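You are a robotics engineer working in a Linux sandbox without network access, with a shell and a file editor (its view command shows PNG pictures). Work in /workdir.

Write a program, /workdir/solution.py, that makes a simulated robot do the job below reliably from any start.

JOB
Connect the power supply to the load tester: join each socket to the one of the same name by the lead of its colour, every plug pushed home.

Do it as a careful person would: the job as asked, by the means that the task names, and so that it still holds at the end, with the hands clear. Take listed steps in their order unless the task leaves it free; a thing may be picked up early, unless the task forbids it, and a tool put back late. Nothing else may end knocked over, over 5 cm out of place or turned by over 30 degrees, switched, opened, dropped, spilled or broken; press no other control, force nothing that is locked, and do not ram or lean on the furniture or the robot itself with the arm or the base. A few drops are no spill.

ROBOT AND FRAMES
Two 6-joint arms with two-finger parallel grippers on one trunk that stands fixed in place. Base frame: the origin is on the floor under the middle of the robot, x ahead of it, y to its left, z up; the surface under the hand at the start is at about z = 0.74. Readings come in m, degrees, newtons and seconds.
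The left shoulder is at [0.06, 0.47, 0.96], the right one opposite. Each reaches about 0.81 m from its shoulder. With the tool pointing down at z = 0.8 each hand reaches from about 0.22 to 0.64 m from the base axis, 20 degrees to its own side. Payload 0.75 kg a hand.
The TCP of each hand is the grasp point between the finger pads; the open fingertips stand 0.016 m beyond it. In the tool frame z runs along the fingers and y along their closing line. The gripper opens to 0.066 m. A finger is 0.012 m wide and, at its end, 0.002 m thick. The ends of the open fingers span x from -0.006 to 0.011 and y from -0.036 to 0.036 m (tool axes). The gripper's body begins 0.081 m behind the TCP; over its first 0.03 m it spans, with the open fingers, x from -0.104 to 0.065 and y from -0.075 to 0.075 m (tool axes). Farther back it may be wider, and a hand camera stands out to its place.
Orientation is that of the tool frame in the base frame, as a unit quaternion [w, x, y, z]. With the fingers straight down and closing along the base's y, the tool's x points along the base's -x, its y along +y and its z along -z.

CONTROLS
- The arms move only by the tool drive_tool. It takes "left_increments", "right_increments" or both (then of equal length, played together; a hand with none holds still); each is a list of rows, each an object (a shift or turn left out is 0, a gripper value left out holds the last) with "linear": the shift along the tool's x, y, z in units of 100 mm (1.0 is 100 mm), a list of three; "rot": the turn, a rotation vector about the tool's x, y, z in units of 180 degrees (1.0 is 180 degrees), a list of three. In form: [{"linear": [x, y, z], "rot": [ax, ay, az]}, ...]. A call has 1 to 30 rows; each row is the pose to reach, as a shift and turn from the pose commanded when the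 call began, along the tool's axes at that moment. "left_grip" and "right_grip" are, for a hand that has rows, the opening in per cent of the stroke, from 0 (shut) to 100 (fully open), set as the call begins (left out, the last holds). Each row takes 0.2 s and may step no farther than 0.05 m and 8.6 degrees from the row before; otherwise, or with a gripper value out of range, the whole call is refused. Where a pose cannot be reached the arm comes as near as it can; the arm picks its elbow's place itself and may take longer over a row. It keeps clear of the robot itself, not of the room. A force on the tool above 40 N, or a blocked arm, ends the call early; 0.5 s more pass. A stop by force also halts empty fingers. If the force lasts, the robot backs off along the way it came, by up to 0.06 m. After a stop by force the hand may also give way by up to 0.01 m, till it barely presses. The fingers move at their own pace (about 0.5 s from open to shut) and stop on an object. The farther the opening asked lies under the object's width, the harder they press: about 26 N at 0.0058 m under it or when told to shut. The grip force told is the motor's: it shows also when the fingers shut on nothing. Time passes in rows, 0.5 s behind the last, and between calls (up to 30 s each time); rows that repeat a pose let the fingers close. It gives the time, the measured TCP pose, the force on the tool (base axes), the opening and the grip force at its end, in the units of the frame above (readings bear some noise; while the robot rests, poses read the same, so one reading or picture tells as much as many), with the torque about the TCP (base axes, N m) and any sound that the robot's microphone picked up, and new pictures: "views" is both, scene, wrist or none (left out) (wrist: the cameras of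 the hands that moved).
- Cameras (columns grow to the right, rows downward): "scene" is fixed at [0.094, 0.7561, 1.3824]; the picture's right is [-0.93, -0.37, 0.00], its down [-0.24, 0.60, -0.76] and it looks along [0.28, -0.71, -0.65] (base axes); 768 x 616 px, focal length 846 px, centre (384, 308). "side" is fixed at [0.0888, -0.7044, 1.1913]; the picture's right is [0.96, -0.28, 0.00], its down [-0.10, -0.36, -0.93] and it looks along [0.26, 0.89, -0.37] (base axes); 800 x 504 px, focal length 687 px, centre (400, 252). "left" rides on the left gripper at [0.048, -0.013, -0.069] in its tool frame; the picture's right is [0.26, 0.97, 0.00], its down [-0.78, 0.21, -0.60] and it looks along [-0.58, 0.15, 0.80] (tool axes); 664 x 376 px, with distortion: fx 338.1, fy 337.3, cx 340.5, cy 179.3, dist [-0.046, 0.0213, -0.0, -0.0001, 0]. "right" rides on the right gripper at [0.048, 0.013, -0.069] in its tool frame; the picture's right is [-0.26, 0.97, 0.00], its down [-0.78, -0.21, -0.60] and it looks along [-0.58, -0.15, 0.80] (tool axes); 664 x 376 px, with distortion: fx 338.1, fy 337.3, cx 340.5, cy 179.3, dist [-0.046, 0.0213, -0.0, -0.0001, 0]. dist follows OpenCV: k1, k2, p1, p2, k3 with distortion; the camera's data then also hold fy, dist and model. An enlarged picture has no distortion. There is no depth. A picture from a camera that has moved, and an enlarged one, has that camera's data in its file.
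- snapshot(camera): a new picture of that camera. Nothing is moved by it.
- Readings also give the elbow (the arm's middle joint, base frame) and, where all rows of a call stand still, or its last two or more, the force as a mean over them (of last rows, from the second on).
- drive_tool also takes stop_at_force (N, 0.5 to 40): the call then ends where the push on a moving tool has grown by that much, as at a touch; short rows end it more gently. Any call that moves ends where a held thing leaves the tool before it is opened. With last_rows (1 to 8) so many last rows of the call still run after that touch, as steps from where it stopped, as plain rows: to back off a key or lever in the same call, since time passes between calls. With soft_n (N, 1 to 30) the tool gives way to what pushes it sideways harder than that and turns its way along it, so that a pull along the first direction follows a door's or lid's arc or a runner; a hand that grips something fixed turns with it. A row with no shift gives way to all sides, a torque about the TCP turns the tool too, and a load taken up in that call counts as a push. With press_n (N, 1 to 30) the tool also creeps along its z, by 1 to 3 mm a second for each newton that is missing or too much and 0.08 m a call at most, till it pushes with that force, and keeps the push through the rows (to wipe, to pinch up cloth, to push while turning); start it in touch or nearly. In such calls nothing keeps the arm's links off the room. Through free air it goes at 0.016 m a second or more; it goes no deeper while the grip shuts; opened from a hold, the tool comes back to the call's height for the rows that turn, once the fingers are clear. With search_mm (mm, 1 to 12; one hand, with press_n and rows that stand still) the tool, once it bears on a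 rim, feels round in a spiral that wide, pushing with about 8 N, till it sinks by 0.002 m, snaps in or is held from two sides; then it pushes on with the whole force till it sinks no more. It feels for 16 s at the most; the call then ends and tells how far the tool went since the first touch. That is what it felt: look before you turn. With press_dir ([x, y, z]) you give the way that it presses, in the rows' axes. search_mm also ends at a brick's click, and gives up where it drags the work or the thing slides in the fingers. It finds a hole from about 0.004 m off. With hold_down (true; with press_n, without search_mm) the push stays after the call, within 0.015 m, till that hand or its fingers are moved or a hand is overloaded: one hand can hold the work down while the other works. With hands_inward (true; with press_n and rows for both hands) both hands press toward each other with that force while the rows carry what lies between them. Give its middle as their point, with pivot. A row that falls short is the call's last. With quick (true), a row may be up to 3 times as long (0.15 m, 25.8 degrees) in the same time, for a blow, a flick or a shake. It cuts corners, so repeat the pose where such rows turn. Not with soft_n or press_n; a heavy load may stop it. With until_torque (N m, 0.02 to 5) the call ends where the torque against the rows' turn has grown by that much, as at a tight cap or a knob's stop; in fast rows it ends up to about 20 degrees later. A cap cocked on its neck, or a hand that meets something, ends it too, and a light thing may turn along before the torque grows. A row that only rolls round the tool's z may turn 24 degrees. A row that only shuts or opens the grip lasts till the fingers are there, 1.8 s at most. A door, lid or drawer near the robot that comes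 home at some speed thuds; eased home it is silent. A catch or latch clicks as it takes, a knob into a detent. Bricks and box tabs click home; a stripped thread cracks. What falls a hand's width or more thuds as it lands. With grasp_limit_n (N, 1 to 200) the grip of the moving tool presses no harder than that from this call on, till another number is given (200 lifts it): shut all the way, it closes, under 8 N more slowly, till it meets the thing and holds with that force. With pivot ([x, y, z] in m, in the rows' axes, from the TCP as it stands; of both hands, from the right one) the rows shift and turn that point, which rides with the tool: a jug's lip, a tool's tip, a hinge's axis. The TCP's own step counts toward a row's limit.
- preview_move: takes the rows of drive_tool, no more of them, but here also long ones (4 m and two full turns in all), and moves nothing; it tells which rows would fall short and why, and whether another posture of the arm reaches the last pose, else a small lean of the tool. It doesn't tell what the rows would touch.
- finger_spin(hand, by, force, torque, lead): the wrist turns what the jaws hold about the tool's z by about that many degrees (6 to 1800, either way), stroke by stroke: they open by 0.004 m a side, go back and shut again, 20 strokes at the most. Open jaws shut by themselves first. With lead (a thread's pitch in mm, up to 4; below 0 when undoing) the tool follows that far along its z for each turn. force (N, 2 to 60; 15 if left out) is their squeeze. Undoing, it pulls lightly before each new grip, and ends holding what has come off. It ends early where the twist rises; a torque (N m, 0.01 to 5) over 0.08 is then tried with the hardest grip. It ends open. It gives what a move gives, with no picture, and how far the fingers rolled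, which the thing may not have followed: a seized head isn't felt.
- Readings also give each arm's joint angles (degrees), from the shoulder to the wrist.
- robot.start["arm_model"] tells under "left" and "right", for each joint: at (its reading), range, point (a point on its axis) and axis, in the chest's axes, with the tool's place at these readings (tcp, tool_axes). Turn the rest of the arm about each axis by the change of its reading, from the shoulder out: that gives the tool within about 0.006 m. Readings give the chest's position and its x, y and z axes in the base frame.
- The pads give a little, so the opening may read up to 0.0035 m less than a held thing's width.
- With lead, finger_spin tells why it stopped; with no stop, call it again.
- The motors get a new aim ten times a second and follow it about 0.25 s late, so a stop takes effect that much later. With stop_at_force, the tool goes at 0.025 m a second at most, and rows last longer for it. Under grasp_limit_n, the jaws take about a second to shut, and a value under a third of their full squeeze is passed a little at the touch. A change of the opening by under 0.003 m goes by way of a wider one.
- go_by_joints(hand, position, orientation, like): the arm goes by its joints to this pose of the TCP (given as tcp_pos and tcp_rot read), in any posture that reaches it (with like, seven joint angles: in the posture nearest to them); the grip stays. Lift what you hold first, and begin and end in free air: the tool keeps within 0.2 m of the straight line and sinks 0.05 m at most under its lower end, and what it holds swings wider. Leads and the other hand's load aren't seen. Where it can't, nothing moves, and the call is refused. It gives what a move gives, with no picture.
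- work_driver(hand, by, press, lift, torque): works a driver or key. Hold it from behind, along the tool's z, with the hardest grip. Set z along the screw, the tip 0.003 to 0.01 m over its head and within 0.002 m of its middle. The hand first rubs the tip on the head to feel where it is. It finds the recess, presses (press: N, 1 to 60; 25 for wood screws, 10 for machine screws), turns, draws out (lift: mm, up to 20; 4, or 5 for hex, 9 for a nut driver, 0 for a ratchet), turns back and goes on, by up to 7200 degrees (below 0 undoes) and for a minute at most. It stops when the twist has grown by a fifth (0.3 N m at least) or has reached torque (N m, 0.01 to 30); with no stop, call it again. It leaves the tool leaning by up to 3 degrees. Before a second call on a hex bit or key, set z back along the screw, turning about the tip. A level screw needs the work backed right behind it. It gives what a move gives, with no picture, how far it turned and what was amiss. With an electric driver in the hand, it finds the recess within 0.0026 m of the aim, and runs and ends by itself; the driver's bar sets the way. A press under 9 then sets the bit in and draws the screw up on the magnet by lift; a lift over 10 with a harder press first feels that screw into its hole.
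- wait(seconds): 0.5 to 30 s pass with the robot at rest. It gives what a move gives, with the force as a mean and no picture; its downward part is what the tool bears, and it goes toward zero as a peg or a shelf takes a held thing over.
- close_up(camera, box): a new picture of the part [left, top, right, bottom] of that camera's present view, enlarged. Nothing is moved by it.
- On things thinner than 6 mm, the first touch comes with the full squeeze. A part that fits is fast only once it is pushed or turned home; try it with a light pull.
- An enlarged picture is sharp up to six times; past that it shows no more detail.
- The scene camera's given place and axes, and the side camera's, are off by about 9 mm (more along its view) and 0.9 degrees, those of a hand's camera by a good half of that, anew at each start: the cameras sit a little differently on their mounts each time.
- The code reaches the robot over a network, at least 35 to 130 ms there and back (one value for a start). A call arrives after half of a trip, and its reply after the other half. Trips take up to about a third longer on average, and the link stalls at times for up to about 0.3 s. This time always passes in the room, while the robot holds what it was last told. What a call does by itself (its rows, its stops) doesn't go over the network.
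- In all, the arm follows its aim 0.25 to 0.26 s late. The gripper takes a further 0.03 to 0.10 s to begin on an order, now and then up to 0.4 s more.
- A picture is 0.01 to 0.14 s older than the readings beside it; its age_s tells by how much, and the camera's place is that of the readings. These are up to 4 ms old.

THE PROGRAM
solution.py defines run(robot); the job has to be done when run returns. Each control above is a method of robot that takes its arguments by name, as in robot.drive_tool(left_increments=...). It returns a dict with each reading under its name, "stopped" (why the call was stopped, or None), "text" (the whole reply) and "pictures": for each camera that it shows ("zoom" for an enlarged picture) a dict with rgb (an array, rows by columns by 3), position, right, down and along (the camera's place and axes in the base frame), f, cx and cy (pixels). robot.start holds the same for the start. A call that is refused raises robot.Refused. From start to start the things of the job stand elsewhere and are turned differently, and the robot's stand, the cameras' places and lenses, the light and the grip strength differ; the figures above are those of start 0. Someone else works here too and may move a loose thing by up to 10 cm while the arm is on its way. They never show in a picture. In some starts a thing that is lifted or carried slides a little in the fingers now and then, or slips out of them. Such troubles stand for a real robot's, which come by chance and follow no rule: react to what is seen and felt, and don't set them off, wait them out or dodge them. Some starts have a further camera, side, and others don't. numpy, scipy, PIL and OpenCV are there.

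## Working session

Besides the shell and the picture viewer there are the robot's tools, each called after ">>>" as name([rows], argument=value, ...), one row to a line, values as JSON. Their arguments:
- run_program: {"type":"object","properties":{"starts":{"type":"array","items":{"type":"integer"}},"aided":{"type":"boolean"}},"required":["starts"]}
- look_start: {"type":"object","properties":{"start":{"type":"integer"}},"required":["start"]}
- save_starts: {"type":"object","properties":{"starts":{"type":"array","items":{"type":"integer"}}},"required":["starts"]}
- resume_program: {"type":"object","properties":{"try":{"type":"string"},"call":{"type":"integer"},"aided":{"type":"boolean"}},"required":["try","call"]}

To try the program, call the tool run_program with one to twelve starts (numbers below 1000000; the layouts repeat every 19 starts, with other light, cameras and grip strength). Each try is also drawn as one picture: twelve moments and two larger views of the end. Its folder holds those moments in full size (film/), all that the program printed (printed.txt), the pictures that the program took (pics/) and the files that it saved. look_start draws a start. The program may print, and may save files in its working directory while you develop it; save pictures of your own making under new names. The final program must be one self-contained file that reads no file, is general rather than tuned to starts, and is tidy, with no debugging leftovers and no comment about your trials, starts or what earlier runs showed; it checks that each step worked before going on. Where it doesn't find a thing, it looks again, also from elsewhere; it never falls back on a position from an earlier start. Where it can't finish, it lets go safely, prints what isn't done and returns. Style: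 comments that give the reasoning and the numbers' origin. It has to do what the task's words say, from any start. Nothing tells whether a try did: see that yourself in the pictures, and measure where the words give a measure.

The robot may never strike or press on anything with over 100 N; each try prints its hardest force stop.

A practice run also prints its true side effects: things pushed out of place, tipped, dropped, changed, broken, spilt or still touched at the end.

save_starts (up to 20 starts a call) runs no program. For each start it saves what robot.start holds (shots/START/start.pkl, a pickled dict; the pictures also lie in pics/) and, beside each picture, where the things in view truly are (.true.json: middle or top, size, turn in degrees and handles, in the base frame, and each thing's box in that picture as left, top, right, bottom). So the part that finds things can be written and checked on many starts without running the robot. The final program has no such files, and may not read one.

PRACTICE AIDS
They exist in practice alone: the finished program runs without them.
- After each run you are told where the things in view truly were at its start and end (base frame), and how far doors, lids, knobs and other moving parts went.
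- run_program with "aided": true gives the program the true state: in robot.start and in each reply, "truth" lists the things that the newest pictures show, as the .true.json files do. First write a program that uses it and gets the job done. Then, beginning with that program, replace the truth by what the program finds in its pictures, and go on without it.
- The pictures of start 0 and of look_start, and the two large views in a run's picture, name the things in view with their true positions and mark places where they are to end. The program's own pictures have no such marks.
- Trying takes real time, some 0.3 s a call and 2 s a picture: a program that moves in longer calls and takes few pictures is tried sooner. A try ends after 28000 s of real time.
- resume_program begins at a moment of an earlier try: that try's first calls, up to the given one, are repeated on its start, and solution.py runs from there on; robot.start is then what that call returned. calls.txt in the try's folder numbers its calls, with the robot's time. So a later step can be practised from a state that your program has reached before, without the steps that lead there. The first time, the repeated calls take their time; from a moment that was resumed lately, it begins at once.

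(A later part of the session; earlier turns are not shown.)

```bash
cd /workdir; cat dev/p3.py; cat dev/p4.py
```

```text
def plug_patches(view, camera, colour, level):
    """Patches of a lead's colour that are thicker than its cable, each as the point where
    the ray through its middle meets that level. The cable's radius is 3 mm and the thinnest
    plug's half width 6.5 mm; the threshold lies between them."""
    mask = np.uint8(colour_scores(view.rgb)[..., COLOURS.index(colour)] > 0.45)
    mask = cv2.morphologyEx(mask, cv2.MORPH_CLOSE, np.ones((3, 3), np.uint8))
    radius = cv2.distanceTransform(mask, cv2.DIST_L2, 5) - 0.5
    rows, columns = np.nonzero(radius > 2)
    rays = view.rays(np.c_[columns, rows])
    far = (level - camera[2, 3]) / np.minimum(rays @ camera[2, :3], -1e-3)
    thick = (radius[rows, columns] * far * rays[:, 2] ** 1.5 / view.f[0] > 4.4 * MM) & (far < 1.0)
    core = np.zeros_like(mask)
    core[rows[thick], columns[thick]] = 1
    labels = cv2.connectedComponents(core)[1][rows, columns]
    return [place(camera, (rays * far[:, None])[labels == k].mean(0)) for k in np.unique(labels[thick])]


class Patch:
    """The pixels about a place in a picture, to compare a plug's looks with."""

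    def __init__(self, view, middle, colour):
        across = unit(np.cross(middle, (0, 1, 0)))
        grid = np.stack(np.meshgrid(*[np.arange(-33, 34, 1.75) * MM] * 2), -1).reshape(-1, 2)
        points = middle + grid @ [across, np.cross(unit(middle), across)]
        self.points = points[view.shows(points)]
        rgb = sample(view.rgb, view.project(np.r_[self.points, [middle]])[None])
        self.tint = colour_scores(rgb)[0, :-1, colour]
        self.light = rgb[0, :-1].max(-1)

    def likeness(self, plug, T):
        """0 to 1: body and cable coloured, nothing of that colour round them, the boot
        darker than the nose. Also the share of the body that has its colour."""
        back = inverse(T)
        points = place(back, self.points)
        entries = np.array([part.entry(back[:3, 3], points) for part in plug.parts])
        label = np.where(entries.min(0) < np.inf, entries.argmin(0), 4)

        def mean(values, part, unseen):
            return (values[label == part].sum() + unseen) / ((label == part).sum() + 1)

        body = mean(self.tint, 0, 0)
        stray = self.tint[label >= 2].sum() / ((label == 0).sum() + 20)
        usual = mean(self.light, 0, 100)
        contrast = np.clip((mean(self.light, 3, 0.7 * usual) - mean(self.light, 2, 0.7 * usual)) / usual, -0.5, 0.5)
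        return 0.5 * (body - stray) + 0.2 * mean(self.tint, 1, 0.5) + 0.6 * contrast, body


def find_plugs(view, camera, colour, table, wanted):
    """The plugs of that colour that lie on the table at places which `wanted` accepts.
    Gives their Fits, each with a `likeness`."""
    plug, fits, back = Plug(colour), [], inverse(camera)
    for point in plug_patches(view, camera, colour, table + 7.5 * MM):
        if not wanted(point) or not view.shows(place(back, point)):
            continue
        patch = Patch(view, place(back, point), plug.colour)
        guesses = [back @ pose(point - MM * UP, turned(yaw)) for yaw in np.arange(0, 360, 15) * DEG]
        guess = max(guesses, key=lambda T: patch.likeness(plug, T)[0])
        # Flat on the table, or propped up by a cable: the latter has to show in the picture.
        flat, propped = (np.diag([8 * MM, 8 * MM, lift * MM, tilt * DEG, tilt * DEG, 25 * DEG]) ** 2
                         for lift, tilt in ((1.0, 1.5), (4.0, 12.0)))
        fit = fit_edges(view, plug, guess, guess, flat, (5, 3, 1.5, 0.7))
        other = fit_edges(view, plug, fit.T, guess, propped, (3, 2, 1.2, 0.7))
        if other.share > fit.share + 0.15:
            fit = other
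        fit.likeness, fit.covered = patch.likeness(plug, fit.T)
        fits.append(fit)
    return fits


# ---------------------------------------------------------------- the arms

STROKE = 66 * MM
TIP = np.array([3.3, 0, 16]) * MM  # the middle between the fingertips, in the tool frame
# N m per radian, measured by leaning each joint on a seated plug. The waist is so soft
# that a push commanded straight ahead would mostly go sideways.
STIFFNESS = np.array([75, 450, 400, 55, 115, 10])


def read_pose(reply, hand):
    w, *xyz = reply[hand + '_tcp_rot']
    return pose(reply[hand + '_tcp_pos'], Rotation.from_quat([*xyz, w]).as_matrix())


class Arm:
    """Where one hand truly is, and what to command to bring it somewhere.

    The joints read some degrees off and the camera sits some millimetres off; `errors` and
    `mount` hold what the pictures have told of that. A joint also rests short of its command:
    by `sag`, and by `slack` against the way it last went. Both are learnt from each move."""

    def __init__(self, hand, start):
        self.hand = hand
        self.chain = Chain(start['arm_model'][hand], np.array(start['chest position']))
        self.errors = np.zeros(12)  # six joint offsets, and a step at the flange
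        self.told = inverse(read_pose(start, hand)) @ View(start['pictures'][hand]).read
        self.mount, self.pictures = self.told, 1
        # First guesses, from a staircase of small commands; the shoulder carries the most.
        self.sag = np.array([0, 1.0, 0.4, 0, 0, 0]) * DEG
        self.slack = np.array([0.2, 0.75, 0.45, 0.2, 0.2, 0.15]) * DEG
        self.doubt = np.tile(np.diag([0.3 * DEG, 0.15 * DEG]) ** 2, (6, 1, 1))
        self.way = np.zeros(6)
        self.grip = None  # the pose of a held plug in the tool frame
        self.note(start)
        self.lose_command()

    def note(self, reply):
        self.read = read_pose(reply, self.hand)
        q = self.chain.joints(self.read)
        self.q = np.array(reply[self.hand + '_joint angles'])[self.chain.real] * DEG if q is None else q
        self.opening = reply[self.hand + '_width']
        self.force = np.array(reply.get(self.hand + '_mean force', reply[self.hand + '_force']))

    def lose_command(self):
        """The robot has changed the command by itself: take it to be where the arm rests."""
        self.command, self.known = self.chain.forward(self.q - self.sag), False
        self.doubt[:, 0, 0] += self.slack ** 2

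    def tool_at(self, q):
        return stepped(self.chain.forward(q + self.errors[:6]), self.errors[6:])

    @property
    def tool(self):
        return self.tool_at(self.q)

    def joints_for(self, T):
        q = self.chain.joints(T @ inverse(stepped(np.eye(4), self.errors[6:])))
        return None if q is None else q - self.errors[:6]

    def margin(self, T):
        q = self.joints_for(T)
        return -1.0 if q is None else self.chain.margin(q)

    def commands(self, poses, pushes=None):
        """The commands that lead the tool through these poses, each just beyond the slack,
        and that make the fingertips push with these forces."""
        last, commands = self.q, []
        for T, push in zip(poses, np.zeros((len(poses), 3)) if pushes is None else pushes):
            q = self.joints_for(T)
            if q is None:
                raise Setback(f'the {self.hand} arm cannot reach')
            self.way = np.clip(self.way + (q - last) / (0.03 * DEG), -1, 1)
            axes, points = self.chain.hinges(q)
            strain = np.cross(axes, place(T, TIP) - points) @ push / STIFFNESS
            commands.append(self.chain.forward(q - self.sag + self.way * self.slack + strain))
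            last = q
        return commands

    def learn(self, before):
        """A Kalman step for each joint's sag and slack. Rest places scatter by about 0.15
        degrees, more after a long move, and the sag changes with the posture."""
        asked = self.chain.joints(self.command)
        if asked is None:
            return
        surprise = self.q - asked - self.sag + self.way * self.slack
        print('J', self.hand[0], *np.r_[asked / DEG, self.q / DEG, before / DEG, self.way].round(3), file=LOG)  # dev
        for j, moved in enumerate(np.abs(self.q - before)):
            doubt = self.doubt[j] + np.diag([0.04 * DEG + 0.01 * moved, 0.02 * DEG]) ** 2
            h = np.array([1, -self.way[j]])
            gain = doubt @ h / (h @ doubt @ h + ((0.1 if j < 3 else 0.3) * DEG + 0.01 * moved) ** 2)
            self.sag[j] += gain[0] * surprise[j]
            self.slack[j] = np.clip(self.slack[j] + gain[1] * surprise[j], 0, 2 * DEG)
            self.doubt[j] = doubt - np.outer(gain, h @ doubt)

    def view(self, picture):
        """A picture of this hand's camera, with the joint angles at which it was taken."""
        view = View(picture)
        self.pictures += 1
        self.told = between(self.told, inverse(self.read) @ view.read, 1 / self.pictures)
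        q = self.chain.joints(view.read @ inverse(self.told))
        view.arm, view.q, view.opening = self, self.q if q is None else q, self.opening
        view.screens = self.screens(1.0)
        return view

    def screens(self, margin):
        return [(solid, self.mount, margin) for solid in Fingers(self.opening, 75).solids]

    def camera(self, view):
        return self.tool_at(view.q) @ self.mount

    def levers(self, q, T):
        """How the pose T, as seen from the hand, steps with each of the arm's errors."""
        axes, points = self.chain.hinges(q + self.errors[:6])
        joints = carried(T) @ np.c_[np.cross(points, axes), axes].T
        return -np.c_[joints, carried(inverse(self.tool_at(q)) @ T)]


class Setback(Exception):
    """A step didn't work out; the job goes on from a fresh look."""


class Rig:
    """Moves the arms through true poses."""

    def __init__(self, robot):
        self.robot = robot
        self.left, self.right = self.arms = [Arm(hand, robot.start) for hand in HANDS]
        self.reply = robot.start

    def note(self, reply):
        self.reply = reply
        for arm in self.arms:
            arm.note(reply)

    def sync(self, arm):
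        """Rows count from the commanded pose, which a move by the joints sets outright."""
        if arm.known:
            return
        x, y, z, w = Rotation.from_matrix(arm.command[:3, :3]).as_quat()
        try:
            self.note(self.robot.go_by_joints(hand=arm.hand, position=arm.command[:3, 3].tolist(), orientation=[w, x, y, z]))
            arm.known = not self.reply['stopped']
        except self.robot.Refused:
            pass

    def drive(self, routes, pace=30, hold=0, openings=None, look=False, touching=False, **options):
        """Take the arms through their lists of poses together, `pace` mm a row. Gives the
        arms' new Views if asked to look. `touching` says that something may hold an arm back."""
        rows = {arm: [arm.tool] for arm in routes}
        for leg in range(max(map(len, routes.values()))):
            ends = {arm: (rows[arm][-1], route[min(leg, len(route) - 1)]) for arm, route in routes.items()}
            steps = [step_to(*pair) for pair in ends.values()]
            # A row may turn by 8.6 degrees; 6 leave room for taking up the slack.
            count = max(max(norm(s[:3]) / MM / pace, norm(s[3:]) / DEG / min(6, pace / 2)) for s in steps)
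            count = max(1, int(np.ceil(count)))
            for arm, pair in ends.items():
                rows[arm] += [between(*pair, k / count) for k in range(1, count + 1)]
        commands = {arm: arm.commands(poses[1:] + poses[-1:] * hold) for arm, poses in rows.items()}
        before = {arm: arm.q for arm in routes}
        if self.send(commands, openings, look, **options) and not touching:
            for arm in routes:
                arm.learn(before[arm])
        return self.views(routes) if look else None

    def send(self, commands, openings=None, look=False, **options):
        """Send commanded poses, 30 rows a call. Tells whether all were played."""
        total = len(next(iter(commands.values())))
        for first in range(0, total, 30):
            for arm, poses in commands.items():
                steps = [step_to(arm.command, T) for T in poses[first:first + 30]]
                options[arm.hand + '_increments'] = [
                    {'linear': (s[:3] * 10).tolist(), 'rot': (s[3:] / np.pi).tolist()} for s in steps]
                if openings and arm in openings:
                    options[arm.hand + '_grip'] = float(np.clip(100 * openings[arm] / STROKE, 0, 100))
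            last = first + 30 >= total
            try:
                self.note(self.robot.drive_tool(views='wrist' if look and last else 'none', **options))
            except self.robot.Refused as refusal:
                raise Setback(f'a move was refused: {refusal}')
            short = any(str(value).startswith('row ') for value in self.reply.values() if isinstance(value, str))
            for arm, poses in commands.items():
                arm.command = poses[first:first + 30][-1]
                if self.reply['stopped'] or short or 'press_n' in options:
                    arm.lose_command()
            if self.reply['stopped'] or short:
                print('cut short', self.reply['stopped'], [k for k, v in self.reply.items() if isinstance(v, str) and v.startswith('row ')])  # dev
                return False
        return True

    def views(self, arms):
        pictures = self.reply.get('pictures') or {}
        return {arm: arm.view(pictures.get(arm.hand) or self.robot.snapshot(camera=arm.hand)['pictures'][arm.hand])
                for arm in arms}

    def rest(self, arms, rows=1, openings=None, look=False, **options):
        """Hold the commands, to work the fingers or to take pictures of a still scene."""
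        self.send({arm: [arm.command] * rows for arm in arms}, openings, look, **options)
        return self.views(arms) if look else None

    def settle(self, goals, tolerance, tries=4, at=(0, 0, 0.016)):
        """Correct till the tool's point `at` is within `tolerance` mm of where its goal has it."""
        for _ in range(tries):
            off = {arm: [T] for arm, T in goals.items() if norm(place(arm.tool, at) - place(T, at)) > tolerance * MM}
            if not off:
                break
            self.drive(off, pace=6, hold=1)


# ---------------------------------------------------------------- the bench

# Play in the gears scatters each joint by about this much between pictures.
PLAY = np.array([0.04, 0.04, 0.04, 0.1, 0.1, 0.1]) * DEG
TABLE = 0.74


class Bench:
    """The boxes' poses and the arms' errors, adjusted together to all sightings of the panels."""

    def __init__(self, arms):
        self.arms, self.panels = arms, {box: Panel(box) for box in BOXES}
        self.boxes, self.sightings = {}, []

    def fit_fingers(self, arm, views):
        """The camera's true place on the hand, from the outlines of the open fingers."""
        prior, spread = inverse(arm.told), spread_of(6, 0.4)
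        for view in views:
            view.screens = []
        fits = [fit_edges(view, Fingers(view.opening), prior, prior, spread, (12, 8, 5, 3, 1.5, 0.7)) for view in views]
        best = max(fits, key=lambda fit: fit.found).T
        fits = [fit_edges(view, Fingers(view.opening), best, prior, spread, (1.5, 0.7)) for view in views]
        fits = [fit for fit in fits if fit.share > 0.4]
        stiffness = np.linalg.inv(spread)
        pull = stiffness @ step_to(prior, best) + sum(f.pull + f.information @ step_to(f.T, best) for f in fits)
        arm.mount = inverse(stepped(best, -np.linalg.solve(stiffness + sum(f.information for f in fits), pull)))
        for view in views:
            view.screens = arm.screens(1.0)
        print('mount', arm.hand, len(fits), step_to(arm.told, arm.mount) / U, file=LOG)  # dev
        return len(fits)

    def search(self, view):
        """Sight the panels by their patterns alone, as long as the arm's errors are unknown."""
        camera = view.arm.camera(view)
        for box in BOXES:
            fit = find_panel(view, camera, box, TABLE)
            if fit and fit.share > 0.45:
                self.boxes.setdefault(box, pose(place(camera, fit.T[:3, 3]) * (1, 1, 0) + TABLE * UP))
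                self.sightings.append((view.arm, view.q, box, fit))

    def sight(self, view, box, reaches=(3, 1.5, 0.7)):
        """Fit a panel where it is expected. Gives its pose as the arm's model has to take it
        at this posture, and the Fit."""
        camera = view.arm.camera(view)
        levers = view.arm.levers(view.q, self.boxes[box])[:, :6]
        spread = levers @ np.diag((2 * PLAY) ** 2) @ levers.T + spread_of(0.5, 0.05)
        expected = inverse(camera) @ self.boxes[box]
        fit = fit_edges(view, self.panels[box], expected, expected, spread, reaches)
        if fit.found < 12 or fit.share < 0.35:
            return self.boxes[box], fit
        self.sightings.append((view.arm, view.q, box, fit))
        return camera @ fit.T, fit

    def adjust(self):
        """Gauss-Newton over twelve errors an arm and a box's x, y, z and yaw."""
        # The wrist joints read degrees off, the big ones tenths; the boxes stand on the table.
        arm_spread = np.r_[np.array([0.3, 0.5, 0.5, 3, 3, 3]) * DEG, np.array([1.5, 1, 2.5]) * MM, np.full(3, 0.4 * DEG)]
        stiffness = 1 / np.r_[np.tile(arm_spread, 2), np.tile([1, 1, 0.7 * MM, 3 * DEG], 2)] ** 2
        for round_ in range(6):
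            off = np.zeros(32)
            off[:24] = np.concatenate([arm.errors for arm in self.arms])
            for box, T in self.boxes.items():
                off[24 + 4 * list(BOXES).index(box):][:4] = 0, 0, T[2, 3] - TABLE, heading(T)
            curvature, slope = np.diag(stiffness), stiffness * off
            self.misfits = []  # dev
            for arm, q, box, fit in self.sightings:
                levers = arm.levers(q, self.boxes[box])
                J = np.zeros((6, 32))
                J[:, 12 * self.arms.index(arm):][:, :12] = levers
                J[[0, 1, 2, 5], 24 + 4 * list(BOXES).index(box) + np.arange(4)] = 1
                play = levers[:, :6] @ np.diag(PLAY ** 2) @ levers[:, :6].T + spread_of(0.15, 0.05)
                soften = np.linalg.inv(np.eye(6) + fit.information @ play)
                step = step_to(fit.T, inverse(arm.tool_at(q) @ arm.mount) @ self.boxes[box])
                information, pull = soften @ fit.information, soften @ (fit.pull + fit.information @ step)
                misfit = step @ information @ step
                weight = 1 / (1 + misfit / (25 if round_ > 2 else 2500))
                self.misfits.append(misfit)  # dev
                curvature, slope = curvature + weight * J.T @ information @ J, slope + weight * J.T @ pull
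            change = -np.linalg.solve(curvature, slope)
            for k, arm in enumerate(self.arms):
                arm.errors = arm.errors + change[12 * k:][:12]
            for box, T in self.boxes.items():
                x, y, z, yaw = change[24 + 4 * list(BOXES).index(box):][:4]
                self.boxes[box] = stepped(T, np.array([x, y, z, 0, 0, yaw]))

    def socket(self, box, colour):
        return self.boxes[box] @ pose(socket_at(box, colour))

    def screens(self, camera):
        return [(self.panels[box].case, inverse(T) @ camera, 0.0) for box, T in self.boxes.items()]

    def room(self, points):
        """How near these points come to either box."""
        nearest = np.inf
        for box, T in self.boxes.items():
            half = np.array(BOXES[box]) * MM / 2
            out = np.abs(place(inverse(T), points) - half * (1, 0, 1)) - half
            nearest = min(nearest, norm(np.maximum(out, 0)).min())
        return nearest
```

```bash
cd /workdir; cat dev/p5.py; cat dev/p6.py
```

```text
# ---------------------------------------------------------------- the leads

CABLE, RADIUS = 0.4, 3 * MM  # the cable's length between the boots, and its radius
TAIL = 21 * MM               # from a plug's middle to the end of its boot
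NOSE = 22.6 * MM             # from a plug's middle to the end of its nose
HOME = 12.9 * MM             # from a plug's middle to the panel, when it is home
LYING = TABLE + 6.5 * MM     # the height of a lying plug's middle
PITCH = 5 * MM               # between the points that stand for a cable
ARC = np.arange(0, CABLE + 1e-6, PITCH)


def spaced(line):
    """A line's points, spread evenly, as many as a cable has."""
    arc = np.r_[0, np.cumsum(norm(np.diff(line, axis=0)))]
    return np.stack([np.interp(ARC / CABLE * arc[-1], arc, values) for values in line.T], 1)


def bent(plugs):
    """The springy cable between two plugs, as the cubic curve that has its length. From a
    socket it stands out into the air and droops by about 12 mm."""
    t = np.linspace(0, 1, 41)[:, None]
    blend = np.hstack([(1 - t) ** 3, 3 * t * (1 - t) ** 2, 3 * t ** 2 * (1 - t), t ** 3])
    curves = [blend @ [place(T, (-TAIL - far, 0, 0)) for T, far in zip(np.repeat(plugs, 2, 0), (0, handle, handle, 0))]
              for handle in np.arange(0.1, 0.3, 0.01)]
    cable = spaced(min(curves, key=lambda curve: abs(norm(np.diff(curve, axis=0)).sum() - CABLE)))
    cable[:, 2] = np.maximum(cable[:, 2] - 12 * MM * np.sin(np.pi * ARC / CABLE), TABLE + RADIUS)
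    return cable


def straight(x, y, z=LYING, slack=0.0):
    """The plugs' poses of a lead that lies along the bench with its middle at this place."""
    half = (CABLE - slack) / 2 + TAIL
    return [pose((x, y + side * half, z), turned(side * np.pi / 2)) for side in (1, -1)]


class Lead:
    """A lead as it lies or would lie. End 0 goes to the supply and end 1 to the tester.
    `found` tells which plugs were seen, rather than guessed from the cable, and `blur` how far
    off a shape may be that was only foreseen."""

    def __init__(self, colour, plugs, cable=None, found=(True, True), blur=0.0):
        self.colour, self.plugs, self.found, self.blur = colour, plugs, found, blur
        self.cable = bent(plugs) if cable is None else cable
        half = WIDTH[colour] / 2 - 3
        top = np.array([(x, y, 3.5) for x in np.linspace(-15, 19.5, 7)
                        for y in np.linspace(-half, half, 2 + int(half / 3))]) * MM
        # Balls as thick as the cable, which together make up the lead's upper side.
        self.beads = np.concatenate([self.cable] + [place(T, top) for T in plugs])
        self.tree = cKDTree(self.beads[:, :2])

    def crossings(self, other):
        """The beads that lie over or under another lead. Side by side they are 6 mm apart."""
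        near = 4 * MM + self.blur + other.blur
        return np.flatnonzero(other.tree.query(self.beads[:, :2], distance_upper_bound=near)[0] < near)

    def inside(self, point):
        """How deep a point lies in this lead's loop, once plugged in; below 0 outside."""
        loop = np.r_[[place(self.plugs[0], (NOSE, 0, 0))], self.cable[::4], [place(self.plugs[1], (NOSE, 0, 0))]]
        return cv2.pointPolygonTest(np.float32(loop[:, :2] / MM), tuple(point[:2] / MM), True) * MM


class Chart:
    """The table from above, each cell taken from the view that shows it largest."""
    CELL = 2 * MM

    def __init__(self, views, corner, size):
        self.corner = np.array(corner)
        cells = self.corner + np.moveaxis(np.indices(np.int32(np.array(size) / self.CELL)), 0, -1) * self.CELL
        points = np.insert(cells, 2, TABLE + 1.5 * RADIUS, -1)
        best, self.rgb = np.zeros(cells.shape[:2]), np.zeros(points.shape, np.float32)
        for view in views:
            X = place(inverse(view.arm.camera(view)), points)
            worth = view.shows(X) / norm(X) ** 2
            self.rgb[worth > best] = sample(view.rgb, view.project(X))[worth > best]
            best = np.maximum(best, worth)
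        self.scores = colour_scores(self.rgb)
        # A cell that no view shows speaks a little for any cable.
        self.scores[best == 0] = 0.3

    def at(self, layer, points):
        return ndimage.map_coordinates(layer, np.moveaxis((points - self.corner) / self.CELL, -1, 0), order=1)

    def follow(self, colour, plug, other=None):
        """Trace the cable from a plug, keeping the 200 best tracks at each centimetre. Its
        stiffness bridges what is hidden. `other` is the plug where it has to end, if known."""
        layer = cv2.GaussianBlur(self.scores[..., COLOURS.index(colour)], (0, 0), 1.0)
        turns = np.array([0, 2, -2, 5, -5, 9, -9, 15, -15]) * DEG
        tracks = np.array([[place(plug, (-TAIL, y * MM, 0))[:2]] for y in (-2, 0, 2)])
        ways, worth = np.full(3, heading(plug) + np.pi), np.zeros(3)
        for left in np.arange(CABLE - 0.01, -1e-6, -0.01):
            ways = (ways[:, None] + turns).ravel()
            tracks = np.repeat(tracks, len(turns), 0)
            ahead = tracks[:, -1] + 0.01 * np.c_[np.cos(ways), np.sin(ways)]
            worth = (worth[:, None] - (turns / (15 * DEG)) ** 2).ravel() + self.at(layer, ahead)
            rank = worth.copy()
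            if other is not None:
                rank -= np.maximum(norm(ahead - place(other, (-TAIL, 0, 0))[:2]) - left - 0.008, 0) / 0.005
            order = np.argsort(-rank)
            distinct = np.unique(np.c_[ahead / (1.5 * MM), ways / (2 * DEG)].round()[order], axis=0, return_index=True)[1]
            keep = order[np.sort(distinct)[:200]]
            tracks, ways, worth = np.concatenate([tracks, ahead[:, None]], 1)[keep], ways[keep], worth[keep]
        track = tracks[0]
        if other is not None:
            track = track + np.linspace(0, 1, len(track))[:, None] ** 4 * (place(other, (-TAIL, 0, 0))[:2] - track[-1])
        return np.insert(spaced(track), 2, TABLE + RADIUS, 1)

    def lead(self, colour, plugs):
        """The Lead to one or two plugs that were found."""
        cable = self.follow(colour, *plugs)
        found = [True, len(plugs) == 2]
        if not found[1]:
            way = unit(cable[-1] - cable[-5])
            plugs = [*plugs, pose((*(cable[-1] + TAIL * way)[:2], LYING), turned(np.arctan2(way[1], way[0])))]
        way = 1 if plugs[0][1, 3] > plugs[1][1, 3] else -1
        return Lead(colour, plugs[::way], cable[::way], found[::way])

    def hidden(self, lead, other):
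        """How much of a cable's width is missing where it crosses another lead, 0 to 1."""
        across = np.cross(unit(np.gradient(lead.cable, axis=0)), UP)[:, None, :2] * np.arange(-8, 9)[:, None] * MM
        width = self.at(self.scores[..., COLOURS.index(lead.colour)], lead.cable[:, None, :2] + across).sum(1)
        near = other.tree.query(lead.cable[:, :2])[0] < 9 * MM
        return 1 - width[near].min() / max(np.median(width), 1) if near.any() else 0.3

    def piled(self, leads):
        """The leads in the order, from the bottom up, that agrees best with their crossings."""
        under = {(a, b): self.hidden(a, b) - self.hidden(b, a)
                 for a, b in itertools.permutations(leads, 2) if len(a.crossings(b))}
        return max(itertools.permutations(leads),
                   key=lambda pile: sum(under.get(pair, 0) for pair in itertools.combinations(pile, 2)))


# ---------------------------------------------------------------- taking hold
# Costs count in units of the bother of moving one lead aside.

HOPELESS = 10.0
# The robot's own deck, as far as its check against itself lets a hand come to it.
DECK_X, DECK_Z = 0.177, 0.834
PLAY_ROOM = 9 * MM  # by which the fingers open wider than what they close on


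@functools.lru_cache(None)
def hand_points(opening):
    """Points on the outside of the fingers, the rail and both camera mounts, in the tool frame."""
    fingers = Fingers(opening, 65).solids
    points = [(1 - k) * solid.corners[:4] + k * solid.corners[4:] for solid in fingers for k in np.linspace(0, 1, 7)]
    rail = itertools.product((-22, 22), np.linspace(-75, 75, 16), [-72])
    front = itertools.product(np.linspace(-104, -30, 5), (-22, 22), [-81])
    rear = itertools.product((40, 65), (-25, 25), (-57, -81))
    return np.concatenate(points + [np.array([*rail, *front, *rear]) * MM])


def stances(leans, rolls, reversals=(0,)):
    """Ways to set the hand on a lead as (cost, lean, orientation), the most natural first."""
    ways = [(0.08 * ((lean - 22) / 14) ** 2 + 0.012 * abs(roll) + 0.15 * reverse, lean * DEG,
             turned(reverse * np.pi, 0, roll * DEG) @ tool_axes(lean * DEG))
            for lean, roll, reverse in itertools.product(leans, rolls, reversals)]
    return sorted(ways, key=lambda way: way[0])


# To plug in, the fingers' front must clear the panel and the rear camera the table.
TO_PLUG = stances((12, 18, 24, 30, 35), (0, -6, 6))
TO_SHIFT = stances((-12, 0, 12, 24, 35), (0, -6, 6), (0, 1))
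ON_CABLE = stances((-12, 6, 22), (0, -12, 12, -24, 24, -35, 35), (0, 1))


class Station:
    """A place to hold a lead. T is where the fingertips go, with x towards the nearer plug's
    nose; `plug` is that plug's pose from there, with the cable between them straight."""

    def __init__(self, T, plug, width, cost):
        self.T, self.plug, self.width, self.cost = T, pose(np.array(plug) * MM), width, cost
        self.on_plug = width > 2 * RADIUS

    def crowding(self, other):
        """The cost of another lead's nearness. The fingers thicken upwards by 0.42 mm a mm."""
        beads = place(inverse(self.T), other.beads)
        over = beads[:, 2] + RADIUS
        out = np.abs(beads[:, :2]) - (6 * MM, (self.width + PLAY_ROOM) / 2 + 2.6 * MM)
        beside = norm(np.maximum(out, 0)) + np.minimum(out.max(1), 0) - RADIUS - 0.42 * np.maximum(over, 0)
        room = np.where(over > -1.5 * MM, beside, 1.0).min() - other.blur
        return 2.5 * np.clip((2 * MM - room) / (7 * MM), 0, 1) ** 2


def stations(lead, end):
    """Low on the plug's rear half, which alone is firm enough to plug in; high on it, above
    any cable alongside; and on the cable, with the tips right down at the table."""
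    found, cable = [], lead.cable[::1 - 2 * end]
    if lead.found[end]:
        found = [Station(lead.plugs[end] @ pose((-2 * MM, 0, up * MM)), (2, 0, -up), WIDTH[lead.colour] * MM, cost)
                 for up, cost in ((-2, 0.0), (1.6, 0.4))]
    for k in range(3, 24, 4):
        way = cable[k - 2] - cable[k + 2]
        T = pose((*cable[k, :2], TABLE + 1 * MM), turned(np.arctan2(way[1], way[0])))
        found.append(Station(T, ((TAIL + ARC[k]) / MM, 0, 5.5), 2 * RADIUS, 0.1 + 3 * ARC[k]))
    return found


class Hold:
    """One arm's way of holding one end of a lead."""

    def __init__(self, arm, colour, station, lean, R):
        self.arm, self.colour, self.station = arm, colour, station
        self.hand = pose(-R @ TIP, R)
        # Closing on a plug takes the roll out: it lies flat against the fingers.
        if station.on_plug:
            R = turned(heading(pose(rotation=R)) + np.pi) @ tool_axes(lean)
        self.grip = inverse(pose(-R @ TIP, R)) @ station.plug  # the plug's pose in the tool frame
        self.opening = station.width + PLAY_ROOM
        self.cost = 0.0

    def backed(self, distance):
        """The tool's pose, drawn back along the fingers from the grasp."""
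        return self.station.T @ self.hand @ pose((0, 0, -distance))

    def carrying(self, plug):
        return plug @ inverse(self.grip)


def cramp(arm, bench, T, opening):
    """The cost of a tool pose for being near a joint's end, a box or the robot's deck."""
    q = arm.joints_for(T)
    margin = -1 if q is None else arm.chain.margin(q)
    if margin < 1 * DEG:
        return HOPELESS
    points = hand_points(round(opening, 3))
    room = min(bench.room(place(T, points)), (place(T, points)[:, 2] - TABLE).min() + 14 * MM)
    for tool in (T, arm.chain.forward(q)):
        X = place(tool, points)
        room = min(room, np.maximum(X[:, 0] - DECK_X, X[:, 2] - DECK_Z).min() + 2 * MM)
    if room < 1 * MM:
        return HOPELESS
    return 0.4 * max(1 - margin / (9 * DEG), 0) + max(1 - room / (8 * MM), 0) ** 2


def best_hold(arm, bench, colour, station, ways, goal=None):
    """The cheapest Hold at a station that also lets the arm bring the plug to `goal`."""
    best = None
    for cost, lean, R in ways:
        if best and cost >= best.cost:
            break
        hold = Hold(arm, colour, station, lean, R)
        hold.cost = cost
        for T in [hold.backed(0), hold.backed(0.04)] + ([] if goal is None else [hold.carrying(goal)]):
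            if hold.cost < (best.cost if best else HOPELESS):
                hold.cost += cramp(arm, bench, T, hold.opening)
        if not best or hold.cost < best.cost:
            best = hold
    best.cost += station.cost
    return best


# ---------------------------------------------------------------- the plan

# A plug in the supply's upper row bars the fingers from the two sockets below it.
AFTER = {'orange': (), 'blue': (), 'red': (), 'yellow': ('orange', 'blue'), 'green': ('blue', 'red')}


class Planner:
    """Chooses the next lead to plug in, or to lay aside so that the others can be. A pile is a
    tuple of loose Leads from the bottom up; loops are the Leads that are plugged in."""

    def __init__(self, arms, bench):
        self.arms, self.bench = arms, bench
        for name in ('plugger', 'stations', 'awkward', 'hindrance', 'reach', 'spots', 'finish'):
            setattr(self, name, functools.lru_cache(None)(getattr(self, name)))
        self.loops = {colour: Lead(colour, [self.home(colour, end) for end in (0, 1)], blur=4 * MM) for colour in COLOURS}
        self.tried = collections.Counter()

    def home(self, colour, end, gap=None):
        """A plug's pose in its socket, or with its nose `gap` before it."""
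        socket = self.bench.socket(list(BOXES)[end], colour)
        return socket @ pose((-HOME if gap is None else -NOSE - gap, 0, 0))

    def plugger(self, colour, end):
        """The arm that plugs this end in: its own side's, unless the socket is too far for it."""
        station = Station(self.home(colour, end) @ pose((-2 * MM, 0, -2 * MM)), (2, 0, 2), WIDTH[colour] * MM, 0.0)
        return min(self.arms, key=lambda arm: 0.7 * (arm is not self.arms[end]) + best_hold(
            arm, self.bench, colour, station, TO_PLUG).cost)

    def stations(self, lead, end):
        return stations(lead, end)

    def firm_hold(self, lead, end):
        """The Hold for plugging an end in, by the arm that has to do so."""
        hold = best_hold(self.plugger(lead.colour, end), self.bench, lead.colour, self.stations(lead, end)[0],
                         TO_PLUG, self.home(lead.colour, end))
        hold.cost += HOPELESS * (not lead.found[end])
        return hold

    def loose_hold(self, lead, end, arm, others, goal=None):
        """The cheapest Hold that will do to bring an end to `goal`."""
        best = None
        crowded = [(sum(station.crowding(other) for other in others), station) for station in self.stations(lead, end)]
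        for crowding, station in sorted(crowded, key=lambda item: item[0] + item[1].cost):
            if best and crowding + station.cost >= best.cost:
                break
            hold = best_hold(arm, self.bench, lead.colour, station, TO_SHIFT if station.on_plug else ON_CABLE, goal)
            hold.cost += crowding
            if not best or hold.cost < best.cost:
                best = hold
        return best

    def awkward(self, lead):
        """What it costs to take a lead up for plugging in, were it alone on the table."""
        return sum((self.firm_hold(lead, end) if self.plugger(lead.colour, end) is arm
                    else self.loose_hold(lead, end, arm, ())).cost for end, arm in enumerate(self.arms))

    def hindrance(self, lead, other):
        """What another lead adds to the cost of taking one up: by crowding its plugs, by
        lying on it (if it does), and as a loop that rings a plug in or has to be got clear of."""
        if other.cable[:, 0].min() > lead.cable[:, 0].max() + 0.07 or lead.cable[:, 0].min() > other.cable[:, 0].max() + 0.07:
            return 0.0, 0.0, 0.0
        crowding = sum(self.stations(lead, end)[0].crowding(other) for end in (0, 1))
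        crosses = len(lead.crossings(other)) > 0
        if other is not self.loops[other.colour]:
            return crowding, 2.0 * crosses, 0.0
        ringed = sum(np.clip(other.inside(T[:3, 3]) / 0.015 + 1, 0, 1) for T in lead.plugs)
        return crowding, 0.0, 3.0 * ringed + 0.05 * crosses

    def plug_cost(self, k, pile, loops):
        lead = pile[k]
        cost = self.awkward(lead) + self.tried['plug', lead.colour]
        for j, other in enumerate(pile + loops):
            if j != k:
                crowding, covered, ringed = self.hindrance(lead, other)
                cost += crowding + covered * (j > k) + ringed
        return cost

    def reach(self, lead, others):
        """What it costs to get hold of a lead anyhow. If one end can't be had, it is dragged."""
        return sum(min(self.loose_hold(lead, end, arm, others).cost, 4.0) for end, arm in enumerate(self.arms))

    def shift_cost(self, k, pile, loops):
        lead = pile[k]
        hindrances = [(j, other, self.hindrance(lead, other)) for j, other in enumerate(pile + loops) if j != k]
        return (1 + 0.5 * self.tried['shift', lead.colour]
                + self.reach(lead, frozenset(other for _, other, costs in hindrances if any(costs)))
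                + sum(0.7 * (covered * (j > k) + ringed) for j, _, (_, covered, ringed) in hindrances))

    def spots(self, colour):
        """Straight lanes to lay a lead in, as far as they suit it. The table ends about 5 cm
        beyond the tester, so no plug is laid farther than 3 cm beyond it."""
        wall = min(T[0, 3] for T in self.bench.boxes.values())
        corner = self.bench.boxes['tester'][1, 3] - BOXES['tester'][1] / 2 * MM
        leads = [Lead(colour, straight(x, corner + beyond + CABLE / 2 + TAIL), blur=3 * MM)
                 for x in np.arange(DECK_X + 0.07, wall - 0.06, 0.012) for beyond in (-0.025, 0.005, 0.035, 0.07)]
        cost = {lead: self.awkward(lead) + sum(sum(self.hindrance(lead, self.loops[c])) for c in AFTER[colour]) for lead in leads}
        return [lead for lead in leads if cost[lead] < min(cost.values()) + 0.7]

    def pluggings(self, pile, loops):
        """Each lead that may be plugged in now: its cost, the lead, and what is left then."""
        plugged = {loop.colour for loop in loops}
        for k, lead in enumerate(pile):
            if plugged.issuperset(AFTER[lead.colour]):
                more = tuple(self.loops[c] for c in COLOURS if c in plugged or c == lead.colour)
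                yield self.plug_cost(k, pile, loops), lead, pile[:k] + pile[k + 1:], more

    def finish(self, pile, loops, cap):
        """The least cost of plugging all in as they lie, no lead counting more than `cap`."""
        return min((min(cost, cap) + self.finish(*after, cap) for cost, _, *after in self.pluggings(pile, loops)), default=0.0)

    def steps(self, pile, loops):
        """The steps worth trying, as (cost, lead, spot or None, pile, loops)."""
        for cost, lead, *after in self.pluggings(pile, loops):
            yield cost, lead, None, *after
        for k, lead in enumerate(pile):
            if lead.blur:
                continue
            cost, rest, shifts = self.shift_cost(k, pile, loops), pile[:k] + pile[k + 1:], []
            for spot in self.spots(lead.colour):
                # Laid down, it should lie flat, with room for the fingers to let go.
                uneven = sum(0.3 * self.hindrance(spot, other)[0] + 0.05 * self.hindrance(spot, other)[1] for other in rest)
                uneven += sum(0.4 for loop in loops if self.hindrance(spot, loop)[2] and not self.hindrance(lead, loop)[2])
                shifts.append((cost + uneven, lead, spot, rest + (spot,), loops))
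            yield from heapq.nsmallest(3, shifts, key=lambda step: step[0] + self.finish(*step[3:], 1.5))

    def next_step(self, pile, plugged):
        """The first step of the cheapest plan, as (lead, spot to lay it in or None to plug it
        in). Best first; a lead that is badly placed is reckoned to cost one shift."""
        self.finish.cache_clear()
        loops = tuple(self.loops[c] for c in COLOURS if c in plugged)
        frontier, best, count, visited = [(0.0, 0, 0.0, pile, loops, ())], (np.inf, [None]), itertools.count(1), set()
        while frontier and len(visited) < 80:
            hope, _, spent, pile, loops, plan = heapq.heappop(frontier)
            if hope > best[0] - 0.1:
                break
            if (pile, loops) in visited:
                continue
            visited.add((pile, loops))
            for cost, lead, spot, *after in self.steps(pile, loops):
                longer = plan + ((lead, spot),)
                best = min(best, (spent + cost + self.finish(*after, np.inf), longer), key=lambda item: item[0])
                heapq.heappush(frontier, (spent + cost + self.finish(*after, 1.5), next(count), spent + cost, *after, longer))
        self.last = best, len(visited)  # dev
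        return best[1][0]
```

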